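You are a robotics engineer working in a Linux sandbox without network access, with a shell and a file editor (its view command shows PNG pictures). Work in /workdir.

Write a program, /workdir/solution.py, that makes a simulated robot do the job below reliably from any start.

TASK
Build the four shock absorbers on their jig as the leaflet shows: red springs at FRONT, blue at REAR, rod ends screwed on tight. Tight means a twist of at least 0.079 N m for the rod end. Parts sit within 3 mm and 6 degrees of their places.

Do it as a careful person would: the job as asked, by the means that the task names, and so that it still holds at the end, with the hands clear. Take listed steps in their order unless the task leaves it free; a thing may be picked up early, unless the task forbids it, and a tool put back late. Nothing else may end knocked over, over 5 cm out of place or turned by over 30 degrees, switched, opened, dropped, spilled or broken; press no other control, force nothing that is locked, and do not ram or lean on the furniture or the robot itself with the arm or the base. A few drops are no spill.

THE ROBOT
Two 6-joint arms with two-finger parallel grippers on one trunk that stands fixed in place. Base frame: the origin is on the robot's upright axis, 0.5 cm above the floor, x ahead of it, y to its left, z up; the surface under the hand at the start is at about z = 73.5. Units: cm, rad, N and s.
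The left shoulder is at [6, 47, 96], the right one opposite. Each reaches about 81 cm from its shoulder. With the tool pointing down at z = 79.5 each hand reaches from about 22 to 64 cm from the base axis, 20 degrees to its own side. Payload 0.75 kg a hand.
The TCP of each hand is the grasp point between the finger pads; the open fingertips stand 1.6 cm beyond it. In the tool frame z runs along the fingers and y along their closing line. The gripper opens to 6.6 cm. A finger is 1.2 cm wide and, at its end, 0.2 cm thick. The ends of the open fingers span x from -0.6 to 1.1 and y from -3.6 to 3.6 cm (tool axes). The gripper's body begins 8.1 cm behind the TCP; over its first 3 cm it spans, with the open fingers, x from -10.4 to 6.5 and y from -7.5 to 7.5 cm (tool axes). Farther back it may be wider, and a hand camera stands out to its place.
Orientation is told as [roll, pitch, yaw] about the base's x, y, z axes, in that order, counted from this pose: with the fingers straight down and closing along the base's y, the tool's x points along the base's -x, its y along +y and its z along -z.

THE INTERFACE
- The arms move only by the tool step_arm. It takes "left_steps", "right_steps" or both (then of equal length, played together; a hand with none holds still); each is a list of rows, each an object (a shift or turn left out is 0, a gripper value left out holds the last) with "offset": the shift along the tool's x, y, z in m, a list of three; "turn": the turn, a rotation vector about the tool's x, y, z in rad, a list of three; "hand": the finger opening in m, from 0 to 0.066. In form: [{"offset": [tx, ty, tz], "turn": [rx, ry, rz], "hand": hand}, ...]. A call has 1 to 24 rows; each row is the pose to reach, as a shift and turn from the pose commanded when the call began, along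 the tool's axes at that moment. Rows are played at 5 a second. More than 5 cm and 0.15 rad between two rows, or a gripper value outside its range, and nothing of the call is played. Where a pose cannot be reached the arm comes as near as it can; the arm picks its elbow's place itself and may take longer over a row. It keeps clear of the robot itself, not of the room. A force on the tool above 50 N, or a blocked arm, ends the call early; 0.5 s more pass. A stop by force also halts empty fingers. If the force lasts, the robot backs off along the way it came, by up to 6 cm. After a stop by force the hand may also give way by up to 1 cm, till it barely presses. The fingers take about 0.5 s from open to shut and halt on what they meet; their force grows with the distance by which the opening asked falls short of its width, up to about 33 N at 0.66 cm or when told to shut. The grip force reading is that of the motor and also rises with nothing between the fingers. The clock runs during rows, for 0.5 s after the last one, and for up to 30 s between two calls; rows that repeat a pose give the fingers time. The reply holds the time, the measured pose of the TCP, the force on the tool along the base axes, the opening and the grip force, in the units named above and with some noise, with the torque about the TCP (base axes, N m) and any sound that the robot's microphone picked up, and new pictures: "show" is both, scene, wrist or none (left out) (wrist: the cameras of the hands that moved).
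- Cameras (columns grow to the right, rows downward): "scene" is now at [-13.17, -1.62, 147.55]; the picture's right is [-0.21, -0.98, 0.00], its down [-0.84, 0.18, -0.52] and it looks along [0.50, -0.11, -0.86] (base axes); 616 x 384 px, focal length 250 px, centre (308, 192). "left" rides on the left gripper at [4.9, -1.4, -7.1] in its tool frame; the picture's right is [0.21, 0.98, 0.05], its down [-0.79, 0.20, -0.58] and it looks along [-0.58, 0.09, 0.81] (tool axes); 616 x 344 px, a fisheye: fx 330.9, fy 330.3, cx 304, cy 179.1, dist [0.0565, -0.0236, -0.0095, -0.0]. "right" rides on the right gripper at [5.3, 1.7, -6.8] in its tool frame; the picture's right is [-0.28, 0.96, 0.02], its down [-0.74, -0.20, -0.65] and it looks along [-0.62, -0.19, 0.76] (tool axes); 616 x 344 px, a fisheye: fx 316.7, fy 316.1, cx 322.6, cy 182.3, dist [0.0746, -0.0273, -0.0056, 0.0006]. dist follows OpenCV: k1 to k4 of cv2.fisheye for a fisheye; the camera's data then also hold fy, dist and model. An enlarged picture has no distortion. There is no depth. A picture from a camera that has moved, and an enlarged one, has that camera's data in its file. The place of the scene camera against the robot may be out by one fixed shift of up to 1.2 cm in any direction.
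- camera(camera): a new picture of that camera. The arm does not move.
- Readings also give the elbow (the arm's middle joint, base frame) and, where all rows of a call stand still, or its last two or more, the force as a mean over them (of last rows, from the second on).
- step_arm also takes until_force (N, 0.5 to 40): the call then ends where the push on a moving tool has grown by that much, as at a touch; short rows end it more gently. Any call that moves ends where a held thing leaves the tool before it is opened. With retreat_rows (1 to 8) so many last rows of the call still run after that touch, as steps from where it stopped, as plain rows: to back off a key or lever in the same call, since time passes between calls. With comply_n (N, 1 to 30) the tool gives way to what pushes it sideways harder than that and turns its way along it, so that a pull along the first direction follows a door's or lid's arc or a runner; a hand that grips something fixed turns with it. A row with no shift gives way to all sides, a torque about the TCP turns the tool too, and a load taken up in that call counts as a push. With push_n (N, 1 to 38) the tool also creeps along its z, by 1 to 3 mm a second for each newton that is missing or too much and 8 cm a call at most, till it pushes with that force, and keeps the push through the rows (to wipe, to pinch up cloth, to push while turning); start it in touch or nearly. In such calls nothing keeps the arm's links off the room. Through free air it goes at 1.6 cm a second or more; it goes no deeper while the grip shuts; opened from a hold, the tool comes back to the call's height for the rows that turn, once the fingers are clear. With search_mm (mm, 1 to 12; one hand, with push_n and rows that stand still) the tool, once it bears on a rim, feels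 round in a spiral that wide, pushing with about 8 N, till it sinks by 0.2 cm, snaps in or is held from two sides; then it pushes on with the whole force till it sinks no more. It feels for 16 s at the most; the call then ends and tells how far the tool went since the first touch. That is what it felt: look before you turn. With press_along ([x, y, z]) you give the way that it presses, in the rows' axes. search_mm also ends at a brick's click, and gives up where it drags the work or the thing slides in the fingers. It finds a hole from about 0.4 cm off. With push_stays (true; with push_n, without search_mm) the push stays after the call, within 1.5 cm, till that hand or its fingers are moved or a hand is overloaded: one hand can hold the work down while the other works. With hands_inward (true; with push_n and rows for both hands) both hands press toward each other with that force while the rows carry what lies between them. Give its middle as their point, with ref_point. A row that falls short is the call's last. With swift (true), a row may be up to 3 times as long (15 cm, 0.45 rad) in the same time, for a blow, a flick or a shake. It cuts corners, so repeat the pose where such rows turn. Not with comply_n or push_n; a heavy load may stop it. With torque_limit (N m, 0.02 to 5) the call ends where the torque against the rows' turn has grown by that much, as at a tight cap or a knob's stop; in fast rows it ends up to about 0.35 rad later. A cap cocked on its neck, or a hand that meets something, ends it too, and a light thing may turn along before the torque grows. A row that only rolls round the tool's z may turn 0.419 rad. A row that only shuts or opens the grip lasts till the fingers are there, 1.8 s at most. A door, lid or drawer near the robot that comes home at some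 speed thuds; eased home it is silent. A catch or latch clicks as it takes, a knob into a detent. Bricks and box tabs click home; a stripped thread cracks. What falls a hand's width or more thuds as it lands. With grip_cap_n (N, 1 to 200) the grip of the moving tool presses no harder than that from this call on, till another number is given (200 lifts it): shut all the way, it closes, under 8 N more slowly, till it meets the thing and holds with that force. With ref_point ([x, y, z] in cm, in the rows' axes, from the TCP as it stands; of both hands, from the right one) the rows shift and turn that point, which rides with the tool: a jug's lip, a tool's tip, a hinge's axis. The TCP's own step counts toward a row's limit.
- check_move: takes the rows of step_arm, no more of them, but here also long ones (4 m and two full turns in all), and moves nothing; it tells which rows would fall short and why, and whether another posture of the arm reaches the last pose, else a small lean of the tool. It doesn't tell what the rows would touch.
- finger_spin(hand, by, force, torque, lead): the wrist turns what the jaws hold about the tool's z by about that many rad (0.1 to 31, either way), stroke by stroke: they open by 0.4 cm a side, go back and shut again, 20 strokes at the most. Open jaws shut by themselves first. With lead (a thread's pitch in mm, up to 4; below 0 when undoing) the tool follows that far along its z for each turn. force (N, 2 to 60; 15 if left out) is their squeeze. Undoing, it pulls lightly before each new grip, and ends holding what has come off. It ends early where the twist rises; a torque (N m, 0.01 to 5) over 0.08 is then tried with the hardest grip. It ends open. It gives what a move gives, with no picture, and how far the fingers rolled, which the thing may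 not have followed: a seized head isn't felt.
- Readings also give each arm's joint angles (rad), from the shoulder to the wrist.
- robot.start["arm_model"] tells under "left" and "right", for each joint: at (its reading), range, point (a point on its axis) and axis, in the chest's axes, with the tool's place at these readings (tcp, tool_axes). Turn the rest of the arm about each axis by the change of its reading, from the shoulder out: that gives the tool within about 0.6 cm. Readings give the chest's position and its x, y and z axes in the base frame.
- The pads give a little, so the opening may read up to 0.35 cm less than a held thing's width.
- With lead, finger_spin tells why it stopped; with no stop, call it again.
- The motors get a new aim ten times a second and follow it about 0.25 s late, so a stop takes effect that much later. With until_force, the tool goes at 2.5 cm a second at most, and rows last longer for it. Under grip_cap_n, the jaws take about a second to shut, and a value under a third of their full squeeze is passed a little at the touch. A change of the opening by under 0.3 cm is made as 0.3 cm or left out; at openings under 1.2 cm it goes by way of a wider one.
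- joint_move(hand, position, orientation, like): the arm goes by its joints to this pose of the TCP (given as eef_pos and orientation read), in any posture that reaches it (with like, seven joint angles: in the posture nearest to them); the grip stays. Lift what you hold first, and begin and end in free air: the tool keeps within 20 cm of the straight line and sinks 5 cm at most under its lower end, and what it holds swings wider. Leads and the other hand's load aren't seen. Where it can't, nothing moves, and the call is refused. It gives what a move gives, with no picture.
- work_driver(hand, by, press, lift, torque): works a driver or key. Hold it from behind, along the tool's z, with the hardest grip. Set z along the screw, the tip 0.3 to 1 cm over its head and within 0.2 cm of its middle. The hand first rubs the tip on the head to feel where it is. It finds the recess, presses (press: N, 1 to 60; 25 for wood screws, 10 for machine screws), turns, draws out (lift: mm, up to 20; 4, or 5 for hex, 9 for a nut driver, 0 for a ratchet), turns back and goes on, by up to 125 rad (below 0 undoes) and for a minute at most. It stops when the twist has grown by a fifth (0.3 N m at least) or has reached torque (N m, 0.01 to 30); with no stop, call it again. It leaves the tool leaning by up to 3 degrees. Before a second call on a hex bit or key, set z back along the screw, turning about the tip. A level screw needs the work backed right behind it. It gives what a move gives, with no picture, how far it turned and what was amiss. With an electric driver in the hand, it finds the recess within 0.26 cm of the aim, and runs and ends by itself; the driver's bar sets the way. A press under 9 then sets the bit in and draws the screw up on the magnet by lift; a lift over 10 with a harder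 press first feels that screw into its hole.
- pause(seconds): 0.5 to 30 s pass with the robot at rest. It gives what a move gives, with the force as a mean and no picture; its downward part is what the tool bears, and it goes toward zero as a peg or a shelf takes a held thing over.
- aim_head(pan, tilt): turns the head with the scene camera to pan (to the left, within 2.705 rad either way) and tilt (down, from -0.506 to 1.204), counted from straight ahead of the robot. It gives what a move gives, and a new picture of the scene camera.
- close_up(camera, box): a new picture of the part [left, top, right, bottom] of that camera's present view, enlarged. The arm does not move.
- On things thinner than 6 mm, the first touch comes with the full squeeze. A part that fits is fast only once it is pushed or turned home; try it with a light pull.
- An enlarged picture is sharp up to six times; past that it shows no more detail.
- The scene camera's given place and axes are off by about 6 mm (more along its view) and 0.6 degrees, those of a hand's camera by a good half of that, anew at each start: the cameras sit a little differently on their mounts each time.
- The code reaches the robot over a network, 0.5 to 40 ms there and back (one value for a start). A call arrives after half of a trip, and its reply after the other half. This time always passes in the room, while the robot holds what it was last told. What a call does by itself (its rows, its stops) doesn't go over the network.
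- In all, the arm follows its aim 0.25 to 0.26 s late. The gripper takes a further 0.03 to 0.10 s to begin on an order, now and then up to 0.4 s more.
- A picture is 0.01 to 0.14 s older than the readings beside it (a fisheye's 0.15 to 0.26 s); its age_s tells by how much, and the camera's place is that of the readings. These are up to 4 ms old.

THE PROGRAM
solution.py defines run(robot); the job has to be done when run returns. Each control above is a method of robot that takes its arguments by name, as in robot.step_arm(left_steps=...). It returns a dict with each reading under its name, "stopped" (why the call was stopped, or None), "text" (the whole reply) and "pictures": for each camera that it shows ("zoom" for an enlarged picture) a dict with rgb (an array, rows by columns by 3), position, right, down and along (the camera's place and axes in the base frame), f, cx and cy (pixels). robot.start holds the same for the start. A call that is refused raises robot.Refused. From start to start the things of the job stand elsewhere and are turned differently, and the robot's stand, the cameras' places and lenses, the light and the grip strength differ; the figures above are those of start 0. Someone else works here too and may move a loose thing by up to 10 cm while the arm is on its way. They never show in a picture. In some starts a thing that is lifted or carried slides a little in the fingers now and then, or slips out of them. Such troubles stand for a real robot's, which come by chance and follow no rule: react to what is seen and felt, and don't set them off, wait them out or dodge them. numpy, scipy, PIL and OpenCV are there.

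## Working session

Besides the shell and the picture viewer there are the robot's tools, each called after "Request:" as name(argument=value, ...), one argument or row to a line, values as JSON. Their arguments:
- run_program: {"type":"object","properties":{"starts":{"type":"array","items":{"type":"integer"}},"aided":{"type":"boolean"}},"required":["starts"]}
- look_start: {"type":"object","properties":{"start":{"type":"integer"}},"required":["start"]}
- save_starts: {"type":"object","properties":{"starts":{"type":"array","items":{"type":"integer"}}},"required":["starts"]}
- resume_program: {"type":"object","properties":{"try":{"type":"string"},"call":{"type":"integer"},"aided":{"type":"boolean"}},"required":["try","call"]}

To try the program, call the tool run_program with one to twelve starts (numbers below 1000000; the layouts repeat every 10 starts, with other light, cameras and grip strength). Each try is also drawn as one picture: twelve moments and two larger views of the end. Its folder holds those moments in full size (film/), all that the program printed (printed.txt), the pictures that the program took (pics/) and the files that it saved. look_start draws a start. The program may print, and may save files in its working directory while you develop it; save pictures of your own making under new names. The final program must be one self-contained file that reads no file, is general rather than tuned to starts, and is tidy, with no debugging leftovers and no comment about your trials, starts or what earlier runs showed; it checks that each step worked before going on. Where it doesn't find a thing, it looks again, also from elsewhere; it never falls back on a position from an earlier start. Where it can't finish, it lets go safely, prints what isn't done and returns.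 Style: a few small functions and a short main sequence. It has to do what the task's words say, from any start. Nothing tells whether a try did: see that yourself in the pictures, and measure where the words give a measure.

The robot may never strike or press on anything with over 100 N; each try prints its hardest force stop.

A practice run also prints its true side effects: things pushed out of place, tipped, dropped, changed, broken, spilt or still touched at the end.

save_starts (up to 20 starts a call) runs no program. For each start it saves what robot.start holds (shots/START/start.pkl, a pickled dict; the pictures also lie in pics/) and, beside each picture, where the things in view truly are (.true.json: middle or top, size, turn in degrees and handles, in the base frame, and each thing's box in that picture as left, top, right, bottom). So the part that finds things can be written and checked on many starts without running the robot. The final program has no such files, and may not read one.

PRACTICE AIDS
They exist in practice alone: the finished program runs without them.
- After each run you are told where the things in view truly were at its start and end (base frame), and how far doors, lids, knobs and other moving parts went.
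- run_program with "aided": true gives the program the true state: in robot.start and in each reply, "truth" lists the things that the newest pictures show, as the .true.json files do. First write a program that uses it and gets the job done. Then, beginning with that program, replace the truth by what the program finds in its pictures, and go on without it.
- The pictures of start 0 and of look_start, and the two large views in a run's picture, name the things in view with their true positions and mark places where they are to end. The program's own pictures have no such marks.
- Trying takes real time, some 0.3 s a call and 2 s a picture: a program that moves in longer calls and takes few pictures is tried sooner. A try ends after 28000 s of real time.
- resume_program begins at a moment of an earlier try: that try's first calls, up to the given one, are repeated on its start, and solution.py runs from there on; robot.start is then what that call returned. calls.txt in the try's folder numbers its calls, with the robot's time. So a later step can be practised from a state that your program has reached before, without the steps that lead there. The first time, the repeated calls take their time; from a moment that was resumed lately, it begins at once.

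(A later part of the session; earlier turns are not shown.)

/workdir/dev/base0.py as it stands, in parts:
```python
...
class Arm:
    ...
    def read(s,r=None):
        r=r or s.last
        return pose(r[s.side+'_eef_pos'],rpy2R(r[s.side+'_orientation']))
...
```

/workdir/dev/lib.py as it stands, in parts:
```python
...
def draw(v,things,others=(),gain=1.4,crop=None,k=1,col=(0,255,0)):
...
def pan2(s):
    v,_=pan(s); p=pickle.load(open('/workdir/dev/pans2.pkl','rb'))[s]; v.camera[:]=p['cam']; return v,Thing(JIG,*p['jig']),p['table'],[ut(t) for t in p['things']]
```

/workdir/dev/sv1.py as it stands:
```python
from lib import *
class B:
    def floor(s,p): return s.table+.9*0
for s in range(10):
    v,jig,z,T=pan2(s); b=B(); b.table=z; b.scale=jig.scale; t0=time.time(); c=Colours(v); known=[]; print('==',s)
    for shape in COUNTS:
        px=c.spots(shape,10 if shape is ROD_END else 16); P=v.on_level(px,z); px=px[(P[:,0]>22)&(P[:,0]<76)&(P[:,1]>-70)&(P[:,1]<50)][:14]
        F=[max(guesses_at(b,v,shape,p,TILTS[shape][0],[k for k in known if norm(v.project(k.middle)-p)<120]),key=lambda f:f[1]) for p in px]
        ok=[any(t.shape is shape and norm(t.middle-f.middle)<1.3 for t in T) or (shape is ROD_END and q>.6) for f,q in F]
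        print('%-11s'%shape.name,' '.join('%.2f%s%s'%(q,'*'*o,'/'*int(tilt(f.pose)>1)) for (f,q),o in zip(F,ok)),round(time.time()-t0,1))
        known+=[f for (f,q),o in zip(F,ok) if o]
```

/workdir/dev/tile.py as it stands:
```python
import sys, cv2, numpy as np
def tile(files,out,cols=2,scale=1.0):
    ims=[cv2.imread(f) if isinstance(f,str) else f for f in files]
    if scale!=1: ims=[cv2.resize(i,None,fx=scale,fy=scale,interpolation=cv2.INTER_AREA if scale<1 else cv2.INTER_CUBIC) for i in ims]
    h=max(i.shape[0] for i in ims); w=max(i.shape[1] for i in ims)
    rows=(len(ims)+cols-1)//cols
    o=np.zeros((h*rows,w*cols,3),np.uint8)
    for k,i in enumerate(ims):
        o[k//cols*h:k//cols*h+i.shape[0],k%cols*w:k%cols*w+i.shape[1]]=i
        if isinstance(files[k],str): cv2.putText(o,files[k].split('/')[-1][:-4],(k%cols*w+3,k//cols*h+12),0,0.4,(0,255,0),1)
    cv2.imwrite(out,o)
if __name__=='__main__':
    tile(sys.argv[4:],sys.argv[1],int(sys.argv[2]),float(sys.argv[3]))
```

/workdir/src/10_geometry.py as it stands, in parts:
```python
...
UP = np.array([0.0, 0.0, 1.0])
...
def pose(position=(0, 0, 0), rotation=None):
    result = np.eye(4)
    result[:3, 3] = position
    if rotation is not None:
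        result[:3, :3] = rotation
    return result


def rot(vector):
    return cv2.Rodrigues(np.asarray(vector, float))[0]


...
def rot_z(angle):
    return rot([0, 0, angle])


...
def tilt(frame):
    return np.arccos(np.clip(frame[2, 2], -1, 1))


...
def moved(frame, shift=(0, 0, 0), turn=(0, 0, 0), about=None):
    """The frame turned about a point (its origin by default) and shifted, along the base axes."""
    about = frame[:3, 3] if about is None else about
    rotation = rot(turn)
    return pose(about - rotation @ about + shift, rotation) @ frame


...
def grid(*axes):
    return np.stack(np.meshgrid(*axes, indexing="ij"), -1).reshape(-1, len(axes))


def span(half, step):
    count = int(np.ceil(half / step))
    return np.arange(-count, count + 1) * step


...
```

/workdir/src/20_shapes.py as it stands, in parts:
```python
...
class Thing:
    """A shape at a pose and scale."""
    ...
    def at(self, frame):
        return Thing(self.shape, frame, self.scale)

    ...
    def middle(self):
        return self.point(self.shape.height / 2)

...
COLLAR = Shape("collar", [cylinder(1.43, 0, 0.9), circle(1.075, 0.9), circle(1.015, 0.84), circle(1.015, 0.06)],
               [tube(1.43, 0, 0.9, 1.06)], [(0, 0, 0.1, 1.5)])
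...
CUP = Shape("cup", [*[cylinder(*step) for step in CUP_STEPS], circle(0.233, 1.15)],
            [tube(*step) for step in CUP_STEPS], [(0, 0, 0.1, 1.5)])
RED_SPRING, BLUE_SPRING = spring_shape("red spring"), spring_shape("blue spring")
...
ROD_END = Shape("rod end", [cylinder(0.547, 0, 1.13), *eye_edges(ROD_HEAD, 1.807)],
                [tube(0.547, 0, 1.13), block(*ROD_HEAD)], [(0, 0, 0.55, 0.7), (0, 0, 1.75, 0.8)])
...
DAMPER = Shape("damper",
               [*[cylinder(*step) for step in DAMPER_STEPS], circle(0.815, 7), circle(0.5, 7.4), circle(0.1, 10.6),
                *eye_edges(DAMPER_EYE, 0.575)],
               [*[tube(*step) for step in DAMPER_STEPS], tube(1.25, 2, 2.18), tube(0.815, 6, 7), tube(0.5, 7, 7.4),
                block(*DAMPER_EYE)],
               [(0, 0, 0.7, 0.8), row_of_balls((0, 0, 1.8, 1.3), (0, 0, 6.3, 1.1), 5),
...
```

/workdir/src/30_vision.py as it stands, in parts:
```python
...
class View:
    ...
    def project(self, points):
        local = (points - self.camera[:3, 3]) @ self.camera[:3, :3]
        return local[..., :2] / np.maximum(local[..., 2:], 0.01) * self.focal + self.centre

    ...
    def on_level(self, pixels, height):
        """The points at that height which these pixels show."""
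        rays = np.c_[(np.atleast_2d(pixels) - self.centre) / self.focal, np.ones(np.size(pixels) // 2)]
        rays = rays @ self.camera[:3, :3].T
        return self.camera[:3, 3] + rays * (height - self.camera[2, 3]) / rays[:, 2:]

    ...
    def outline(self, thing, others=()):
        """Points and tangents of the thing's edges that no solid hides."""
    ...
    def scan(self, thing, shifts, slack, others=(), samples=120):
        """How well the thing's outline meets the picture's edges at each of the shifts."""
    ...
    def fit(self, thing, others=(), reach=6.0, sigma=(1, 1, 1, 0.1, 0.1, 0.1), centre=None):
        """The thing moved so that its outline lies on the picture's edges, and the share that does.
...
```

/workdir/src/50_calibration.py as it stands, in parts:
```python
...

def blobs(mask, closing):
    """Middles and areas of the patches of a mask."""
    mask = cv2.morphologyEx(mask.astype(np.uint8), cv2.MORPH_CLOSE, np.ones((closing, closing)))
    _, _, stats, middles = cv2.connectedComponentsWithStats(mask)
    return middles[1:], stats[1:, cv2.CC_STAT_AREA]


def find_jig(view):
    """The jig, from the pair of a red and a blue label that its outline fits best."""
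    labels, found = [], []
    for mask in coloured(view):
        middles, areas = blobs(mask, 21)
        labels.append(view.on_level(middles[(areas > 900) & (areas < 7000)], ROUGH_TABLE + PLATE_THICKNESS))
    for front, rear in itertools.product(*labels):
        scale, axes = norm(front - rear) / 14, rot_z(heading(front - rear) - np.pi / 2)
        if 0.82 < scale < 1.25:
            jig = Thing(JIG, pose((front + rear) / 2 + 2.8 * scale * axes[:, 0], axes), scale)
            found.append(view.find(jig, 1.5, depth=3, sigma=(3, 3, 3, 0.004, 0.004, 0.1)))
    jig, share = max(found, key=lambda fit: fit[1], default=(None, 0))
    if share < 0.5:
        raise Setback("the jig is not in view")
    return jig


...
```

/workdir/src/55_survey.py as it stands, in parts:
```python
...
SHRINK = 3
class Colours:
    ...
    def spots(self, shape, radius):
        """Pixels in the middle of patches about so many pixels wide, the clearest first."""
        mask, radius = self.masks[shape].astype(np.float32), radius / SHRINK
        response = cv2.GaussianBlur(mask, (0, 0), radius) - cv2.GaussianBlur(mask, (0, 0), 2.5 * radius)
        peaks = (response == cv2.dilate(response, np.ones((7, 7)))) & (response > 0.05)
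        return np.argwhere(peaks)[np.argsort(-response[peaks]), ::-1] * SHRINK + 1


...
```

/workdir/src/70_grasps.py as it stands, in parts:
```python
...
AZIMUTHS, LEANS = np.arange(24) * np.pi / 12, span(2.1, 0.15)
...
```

```bash
cd /workdir; python3 - <<'E'
s=open('src/55_survey.py').read()
s=s.replace('''        mask, radius = self.masks[shape].astype(np.float32), radius / SHRINK
''','''        radius /= SHRINK
        mask = closed(self.masks[shape], 2 * int(radius) + 1).astype(np.float32)
''')
open('src/55_survey.py','w').write(s)
s=open('src/50_calibration.py').read()
s=s.replace('''def blobs(mask, closing):
    """Middles and areas of the patches of a mask."""
    mask = cv2.morphologyEx(mask.astype(np.uint8), cv2.MORPH_CLOSE, np.ones((closing, closing)))
    _, _, stats, middles = cv2.connectedComponentsWithStats(mask)
    return middles[1:], stats[1:, cv2.CC_STAT_AREA]
''','''def closed(mask, size):
    return cv2.morphologyEx(mask.astype(np.uint8), cv2.MORPH_CLOSE, np.ones((size, size)))
''').replace('''        middles, areas = blobs(mask, 21)
''','''        _, _, stats, middles = cv2.connectedComponentsWithStats(closed(mask, 21))
        areas = stats[:, cv2.CC_STAT_AREA]
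''')
open('src/50_calibration.py','w').write(s)
E
cd dev; sed -i "s/'\*'\*o,/'*'*int(o),/; s/\[:14\]/[:24 if shape is COLLAR else 14]/" sv1.py; timeout 400 python3 sv1.py | sed 's/0\././g'
```

```text
== 0
damper      .30 .25 .29 .29 .27 .42* .23 .11 .73* .28 .74* .06 .73* .71* .9
red spring  .61* .61* .33 .38 .9
blue spring .63* .63* .37 .36 1.0
collar      .52 .55 .47 .18 .24 .83* .12 .15 .18 .10 .16 .15 .45 .12 .13 .79* .80* .30 .32 .34 .20 .26 .21 .34 1.1
cup         .81* .88* .38/ .36/ .38/ .54 .88* .15 .46/ .88* .39 .08/ .41 .43/ 1.4
rod end     .58 .63* .71*/ .66*/ .60/ .57/ .58/ .59 .63* .36/ .76*/ .56 .42/ .33/ 2.6
== 1
damper      .43 .27 .41 .72* .73* .09 .70* .68* .70* .13 .14 .31 .30 .35 .8
red spring  .62* .61* .36 .37 .43 .9
blue spring .57* .56* .40 .39 .9
collar      .11 .11 .10 .09 .50 .59 .58 .08 .10 .53 .35 .84* .25 .22 .31 .26 .20 .85* .81* .82* .11 .13 .35 .11 1.1
cup         .54 .86* .58/ .54/ .63/ .14 .46/ .55 .55 .16/ .23 .83* .80* .85* 1.4
rod end     .62* .57 .50/ .51/ .48/ .61*/ .48/ .59 .51 .56/ .61* .58 .62* .56 2.9
== 2
damper      .41 .27 .25 .46 .25 .29 .27 .73* .26 .26 .42* .68* .32 .70* .8
red spring  .62* .59* .37 .35 .33 .36 .9
blue spring .61* .62* .38 .31 .38 1.0
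collar      .61 .53 .79* .13 .15 .12 .09 .32 .34 .17 .11 .25 .13 .10 .10 .78* .15 .82* .32 .16 .44 .17 .27 .26 1.1
cup         .52/ .44/ .26/ .52 .89* .88* .25/ .55 .83* .81* .36/ .55 .46/ .54/ 1.4
rod end     .58 .67* .62*/ .57 .59/ .60/ .56 .52/ .60 .54 .71*/ .65* .55 .33/ 2.6
== 3
damper      .39 .24 .41 .21 .67* .46 .73* .71* .70* .23 .17 .11 .25 .22 1.5
red spring  .52* .53* .60* .60* .36 .35 .29 .30 1.7
blue spring .55* .60* .31 .32 1.8
collar      .79* .77* .52 .53 .09 .12 .10 .14 .77* .09 .24 .29 .17 .40 .81* .12 .45 .29 .29 .32 .34 .13 .25 .29 1.9
cup         .89* .89* .58/ .88* .62/ .48 .34 .56/ .50/ .85* .17/ .12/ .29/ .13/ 2.2
rod end     .48 .56 .46/ .69*/ .50/ .61* .59 .63* .66* .53 .59 .54/ .50 .50/ 3.5
== 4
damper      .37 .31 .28 .28 .80* .74* .29 .32 .80* .24 .80* .76* .12 .34 .9
red spring  .62* .60* .36 .37 1.0
blue spring .58* .58* .62* .40 .32 1.0
collar      .81* .83* .54 .61 .55 .15 .22 .42 .11 .81* .85* .49 .29 .29 .26 .28 .15 .32 .24 .18 .39 .20 .40 .39 1.2
cup         .86* .22/ .42 .84* .52 .50 .78* .31/ .49/ .85* .50 .42 .17/ .31 1.5
rod end     .58/ .54 .51/ .48/ .64* .67* .74*/ .64*/ .60 .58 .63*/ .50 .35/ .49/ 2.9
== 5
damper      .26 .25 .37 .43 .21 .24 .75* .77* .43 .74* .73* .19 .09 .09 1.1
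red spring  .62* .62* .62* .61* .35 .32 .31 .33 .33 1.2
blue spring .60* .61* .34 .30 .34 .31 1.3
collar      .52 .10 .21 .53 .79* .11 .80* .19 .81* .82* .16 .36 .32 .32 .25 .22 .36 .25 .21 .29 .44 .28 .31 .39 1.5
cup         .92* .91* .54/ .56/ .88* .86* .53/ .41 .25/ .48 .58/ .15 .12 .20/ 1.8
rod end     .51/ .49/ .63* .52/ .60 .55 .65*/ .58 .57/ .19/ .42 .54 .57/ .54 3.1
== 6
damper      .26 .32 .31 .26 .24 .09 .46* .43 .73 .32 .38* .68 .8
red spring  .55* .59* .41 .34 .8
blue spring .58* .63* .36 .37 .9
collar      .49 .53 .16 .62 .22 .30 .33 .74* .18 .20 .76* .22 .76* .79* .44 .33 .37 .25 .08 .13 .17 .26 1.0
cup         .46 .29/ .48/ .88* .85* .13/ .49/ .83* .45/ .84* .37/ .43/ 1.3
rod end     .51/ .55 .64* .61*/ .63*/ .62* .66* .64* .67*/ .54 .50/ .49/ .43 .50/ 2.5
== 7
damper      .22 .71* .65* .24 .72* .27 .33 .09 .74* .74* .11 .15 .36 .26 .8
red spring  .61* .59* .34 .28 .9
blue spring .59* .59* .24 .25 .37 1.0
collar      .79* .10 .14 .09 .78* .55 .57 .78* .16 .22 .13 .26 .31 .79* .08 .27 .13 .13 .16 .18 .20 .15 .21 .15 1.1
cup         .87* .50 .47/ .83* .48 .75* .76* .12/ .58/ .40 .09 .15/ .52 .29/ 1.5
rod end     .48/ .56 .42 .54/ .69*/ .61*/ .57/ .58/ .59/ .58 .25 .46/ .43 .22/ 2.7
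== 8
damper      .41 .41 .44* .42* .21 .35 .72* .70* .08 .13 .28 .12 .76* .17 1.0
red spring  .63* .63* .39 .37 1.1
blue spring .63* .62* .34 .39 1.1
collar      .80* .17 .09 .59 .53 .52 .53 .33 .86* .38 .27 .34 .84* .85* .29 .18 .13 .16 .11 .12 .35 .22 .38 .43 1.3
cup         .88* .86* .54 .43 .21/ .80* .34 .40 .15/ .20/ .85* .14/ .48/ .19/ 1.7
rod end     .59 .66* .56/ .55 .62* .56 .64* .60 .74*/ .39/ .76* .61* .42 .64* 3.1
== 9
damper      .27 .31 .26 .36 .37 .39 .38 .23 .29 .20 .29 .74* .73* .40* 1.1
red spring  .56* .37 .32 .27 .27 1.2
blue spring .58* .61* .61* .33 .32 .23 .26 .31 1.3
collar      .73* .74* .76* .48 .45 .20 .80* .56 .23 .26 .28 .27 .35 .28 .31 .25 .22 .31 .17 .18 .32 .38 .28 .30 1.5
cup         .85* .42 .83* .55/ .55/ .52/ .61/ .84* .84* .36/ .25/ .37/ .35 .35/ 1.7
rod end     .43/ .44 .50 .50/ .63*/ .49 .67*/ .53/ .59/ .53/ .46/ .59 .52/ .52/ 2.9
```

```bash
cd /workdir; cat > src/55_survey.py <<'E'
# ---------------------------------------------------------------- finding the parts

# For each kind of part: how many there are, and the tilts at which it rests, the usual ones first.
COUNTS = {DAMPER: 4, RED_SPRING: 2, BLUE_SPRING: 2, COLLAR: 4, CUP: 4, ROD_END: 4}
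TILTS = {DAMPER: [(0,), (1.63,)], RED_SPRING: [(0,), (1.57,)], BLUE_SPRING: [(0,), (1.57,)],
         COLLAR: [(0,), (1.57,)], CUP: [(0, np.pi)], ROD_END: [(0, 1.71)]}


class Colours:
    """Masks, at half size, of where a picture has the colour of each kind of part, judged against the table."""

    def __init__(self, view):
        self.view = view
        small = cv2.pyrDown(view.rgb)
        table = cv2.medianBlur(np.pad(small[::8, ::8], ((20, 20), (20, 20), (0, 0)), "reflect"), 41)[20:-20, 20:-20]
        self.yellowness = np.log((small[..., 0] + 2.0) / (small[..., 2] + 2.0))
        red, green, blue = np.moveaxis(np.log((small + 2.0) / (cv2.resize(table, small.shape[1::-1]) + 2.0)), 2, 0)
        yellow = closed((red - blue > 0.25) & (green - blue > 0.15), 7)
        self.masks = {DAMPER: yellow, CUP: yellow,
                      RED_SPRING: closed((red - green > 0.35) & (red + blue - 2 * green > 0.2), 15),
                      BLUE_SPRING: closed((blue - red > 0.75) & (blue > -0.3), 15),
                      COLLAR: closed((blue - red > 0.1) & (blue > -0.4), 17),
                      ROD_END: closed((red < -0.45) & (blue > red), 7)}
        self.unlike = (norm([red - blue, red - green], axis=0) > 0.13) | (np.abs(green) > 0.45)

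    def sample(self, image, points):
        columns, rows = np.clip(self.view.project(points) // 2, 0, np.array(image.shape[::-1]) - 1).astype(int).T
        return image[rows, columns]

    def spots(self, shape):
        """Pixels in the middle of patches of the part's colour and size, the clearest first."""
        mask, radius = cv2.pyrDown(self.masks[shape].astype(np.float32)), 2.5 if shape is ROD_END else 3.5
        response = cv2.GaussianBlur(mask, (0, 0), radius) - cv2.GaussianBlur(mask, (0, 0), 2.5 * radius)
        peaks = (response == cv2.dilate(response, np.ones((5, 5)))) & (response > 0.05)
        return np.argwhere(peaks)[np.argsort(-response[peaks]), ::-1] * 4

    def cover(self, things, margin=0):
        """The mask of what the things cover."""
        mask = np.zeros(self.unlike.shape, np.uint8)
        for thing in things:
            hull = cv2.convexHull(np.round(self.view.project(self.view.outline(thing)[0]) / 2).astype(np.int32))
            cv2.polylines(cv2.fillConvexPoly(mask, hull, 1), [hull], True, 1, 2 * margin + 1)
        return mask

    def agreement(self, part):
        """How nearly the patch of the part's colour has just its outline."""
        mask, inside = self.masks[part.shape], self.cover([part])
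        return cv2.countNonZero(mask & inside) / (cv2.countNonZero(mask & self.cover([part], 5) | inside) + 1)


def resting_poses(shape, tilts):
    """The ways in which the shape can rest on the level 0."""
    for angle in tilts:
        axes = rot([angle, 0, 0])
        across = np.sqrt(1.0001 - (shape.edges[:, 3:6] @ axes[2]) ** 2)
        lowest = np.min(shape.edges[:, :3] @ axes[2] - np.abs(shape.edges[:, 6]) * across)
        for turn in AZIMUTHS if np.sin(angle) > 0.1 else AZIMUTHS[:12 if shape is ROD_END else 1]:
            yield pose(-lowest * UP, rot_z(turn) @ axes)


def guesses_at(bench, view, shape, pixel, tilts, others):
    """The resting poses near the pixel that fit the picture best, each with its share."""
    floor, guesses = bench.floor(view.on_level(pixel, bench.table + 1.8)[0]), []
    across = span(0.4 + 0.25 * shape.height, 0.12)
    shifts = grid(across, across, [0])
    for frame in resting_poses(shape, tilts):
        part = Thing(shape, pose(frame[:3, 3] * bench.scale + floor * UP, frame[:3, :3]), bench.scale)
        part = part.at(moved(part.pose, view.on_level(pixel, part.middle[2])[0] - part.middle))
        scores = view.scan(part, shifts, 2, others)
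        guesses.append((scores.max(), part.at(moved(part.pose, shifts[scores.argmax()]))))
    guesses.sort(key=lambda guess: -guess[0])
    return [view.fit(part, others, 3, (0.3, 0.3, 0.01, 0.005, 0.005, 0.1), part.middle) for _, part in guesses[:6]]


E
cat > dev/sv1.py <<'E'
from lib import *
class B:
    def floor(s,p): return s.table+.9*0
ims=[]
for s in range(10):
    v,jig,z,T=pan2(s); b=B(); b.table=z; b.scale=jig.scale; t0=time.time(); c=Colours(v); known=[]; print('==',s)
    for shape in COUNTS:
        px=c.spots(shape); P=v.on_level(px,z); px=px[(P[:,0]>22)&(P[:,0]<78)&(P[:,1]>-70)&(P[:,1]<50)]; n=len(px); px=px[:16 if shape is ROD_END else 80]
        F=[max([(f,q,c.agreement(f),i) for f,q in guesses_at(b,v,shape,p,TILTS[shape][0],[k for k in known if norm(v.project(k.middle)-p)<120])],key=lambda f:f[1]+f[2]) for i,p in enumerate(px)]
        F.sort(key=lambda f:-f[1]-.5*f[2]); G=[]
        for f in F:
            if all(norm(f[0].middle-g[0].middle)>1.2 for g in G): G.append(f)
        G=G[:COUNTS[shape]+2]
        ok=[any(t.shape is shape and norm(t.middle-f.middle)<1.3 for t in T) for f,*q in G]
        print('%-6s'%shape.name[:5],' '.join('%d,%d@%d%s%s'%(100*q,100*a,i,'*'*int(o),'/'*int(tilt(f.pose)>1)) for (f,q,a,i),o in zip(G,ok)),n,round(time.time()-t0,1))
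        known+=[f[0] for f in G[:-2]]
        if shape is ROD_END: ims+=[draw(v,[f[0]],crop=64,k=3,gain=1.8) for f in G[:5]]
tile(ims,'a.png',10)
E
cd dev; timeout 400 python3 sv1.py
```

```text
== 0
dampe  73,64@10* 70,69@7* 73,62@11* 71,64@12* 33,57@16 29,56@5 19 1.2
red s  61,89@1* 60,88@0* 38,18@2 33,17@3 4 1.2
blue   62,84@0* 62,80@1* 35,18@2 35,18@3 4 1.3
colla  82,73@3* 78,72@5* 79,69@6* 77,67@19* 60,59@0 55,59@1 37 1.6
cup    89,89@1* 88,87@2* 88,86@6* 80,93@0* 52,59@12 45,53@3 19 2.1
rod e  69,85@2/ 75,54@11/ 64,45@0 66,39@3 62,45@1 65,38@4 62 4.1
== 1
dampe  72,41@2* 72,38@1* 70,36@3* 68,38@4* 41,20@11 42,18@16 17 1.0
red s  62,88@1* 60,86@0* 38,18@3 38,18@2 4 1.1
blue   56,78@1* 55,78@0* 40,20@3 39,21@2 4 1.2
colla  85,84@10* 83,81@2* 81,84@13* 81,78@14* 57,56@19 57,50@22 54 1.6
cup    85,91@0* 84,91@7* 83,88@5* 80,86@8* 60,52@1 53,54@2 17 2.1
rod e  69,85@13/ 82,41@12/ 65,47@14 60,46@1 56,52@9/ 50,63@2/ 56 4.2
== 2
dampe  76,56@14* 70,58@12* 68,55@11* 42,66@1 41,52@2 31,56@13 19 1.2
red s  60,90@1* 56,76@0* 36,19@2 36,18@3 6 1.3
blue   62,77@1* 60,74@0* 38,8@4 34,14@2 5 1.4
colla  79,74@1* 82,67@10* 77,69@16* 77,64@13* 61,61@0 53,53@3 49 1.8
cup    89,96@0* 88,96@4* 82,94@7* 81,95@6* 53,61@2 44,61@1 19 2.2
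rod e  70,73@8/ 60,58@7/ 65,41@10 62,43@1 59,45@6/ 59,42@5/ 71 4.1
== 3
dampe  73,40@5* 71,38@4* 69,41@9* 67,42@3* 41,58@7 40,55@6 23 1.9
red s  60,88@1* 52,89@0* 44,5@8 35,19@5 13 2.1
blue   60,86@3* 55,88@0* 31,22@5 31,21@4 9 2.2
colla  80,79@10* 79,82@1* 76,82@0* 76,80@2* 53,65@8 48,73@4 62 2.7
cup    89,93@0* 88,89@1* 87,91@2* 84,88@8* 58,57@7/ 57,53@4 23 3.2
rod e  69,75@2/ 67,51@10 54,65@14/ 49,74@5/ 62,45@15 62,42@9 74 4.9
== 4
dampe  80,59@7* 80,55@3* 76,58@6* 73,52@5* 34,53@12 38,43@10 20 0.9
red s  61,91@0* 60,85@3* 36,19@5 35,20@4 6 1.0
blue   61,88@1* 58,87@0* 39,22@5 37,22@6 7 1.1
colla  82,92@0* 84,82@4* 81,86@2* 80,80@1* 58,72@5 58,72@3 53 1.5
cup    86,88@0* 84,84@4* 83,84@1* 76,87@2* 50,58@3/ 52,53@5 20 1.9
rod e  74,76@10/ 64,77@7/ 68,51@5 72,37@14/ 64,47@4 64,43@8 64 3.8
== 5
dampe  77,46@6* 74,50@4* 73,48@5* 73,44@7* 41,31@9 42,28@27 29 1.7
red s  62,89@1* 61,90@0* 35,20@4 34,20@5 9 1.8
blue   60,87@2* 59,78@0* 34,21@4 33,15@5 8 1.9
colla  81,79@1* 81,77@3* 80,77@0* 78,73@5* 58,68@2 53,70@7 61 2.4
cup    91,95@0* 90,97@1* 88,92@2* 86,94@3* 54,56@4/ 53,53@13/ 29 3.0
rod e  76,74@9/ 75,59@15 74,53@6/ 66,50@3 62,48@4 56,56@2/ 75 4.9
== 6
dampe  72,52@10* 66,56@12 43,50@9* 41,30@5 30,51@11 26,36@1 16 0.8
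red s  58,87@1* 58,77@0* 39,17@2 35,17@3 4 0.9
blue   61,82@1* 58,80@0* 37,18@3 36,19@2 4 0.9
colla  78,79@8* 76,74@6* 75,72@11* 73,76@5* 48,63@1 55,50@0 32 1.2
cup    88,95@1* 84,94@6* 84,92@2* 77,93@5* 45,51@13 46,41@10/ 16 1.6
rod e  66,73@8/ 61,45@2/ 61,45@11 62,40@7/ 66,30@5 56,47@3/ 31 3.7
== 7
dampe  73,64@7* 71,60@5* 71,59@2* 65,56@3* 37,4@12 27,24@4 14 0.9
red s  61,89@2* 57,87@0* 31,19@4 28,19@3 6 1.0
blue   59,84@1* 59,80@0* 37,18@4 19,45@2 6 1.1
colla  77,87@1* 78,79@0* 78,75@9* 78,63@8* 56,65@6 59,57@5 70 1.6
cup    87,89@0* 82,88@1* 76,90@6* 74,89@4* 49,62@2 47,58@3/ 14 2.0
rod e  69,74@15/ 70,71@13/ 69,67@5/ 61,74@4/ 62,45@7 58,43@9/ 78 3.8
== 8
dampe  75,51@7* 73,44@9* 72,44@3* 68,47@5* 41,46@0 34,39@1 26 1.5
red s  62,87@0* 62,86@1* 39,19@5 35,20@4 6 1.6
blue   62,87@0* 61,84@1* 37,20@3 33,19@2 4 1.6
colla  85,87@2* 84,86@4* 83,86@5* 80,80@0* 57,59@3 58,57@7 40 1.9
cup    88,92@0* 85,92@1* 85,90@4* 79,93@2* 50,54@9 47,55@7 26 2.5
rod e  74,79@9/ 64,50@0 67,37@13 59,50@1 63,42@6/ 61,44@8/ 42 4.3
== 9
dampe  75,59@18* 73,60@10* 72,58@22* 37,71@5 36,73@4 30,61@19 33 1.9
red s  63,87@1* 56,89@2* 36,19@4 30,17@5 11 2.0
blue   60,83@3* 57,84@0* 32,19@5 29,19@4 9 2.2
colla  79,76@3* 76,75@2* 73,79@0* 73,79@1* 56,73@6 56,65@5 44 2.5
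cup    84,95@0* 84,94@3* 83,93@2* 83,90@1* 53,64@6/ 48,68@4/ 33 3.2
rod e  57,80@1/ 67,61@7/ 50,68@6 60,49@10 50,67@9 58,50@8 74 4.8
```

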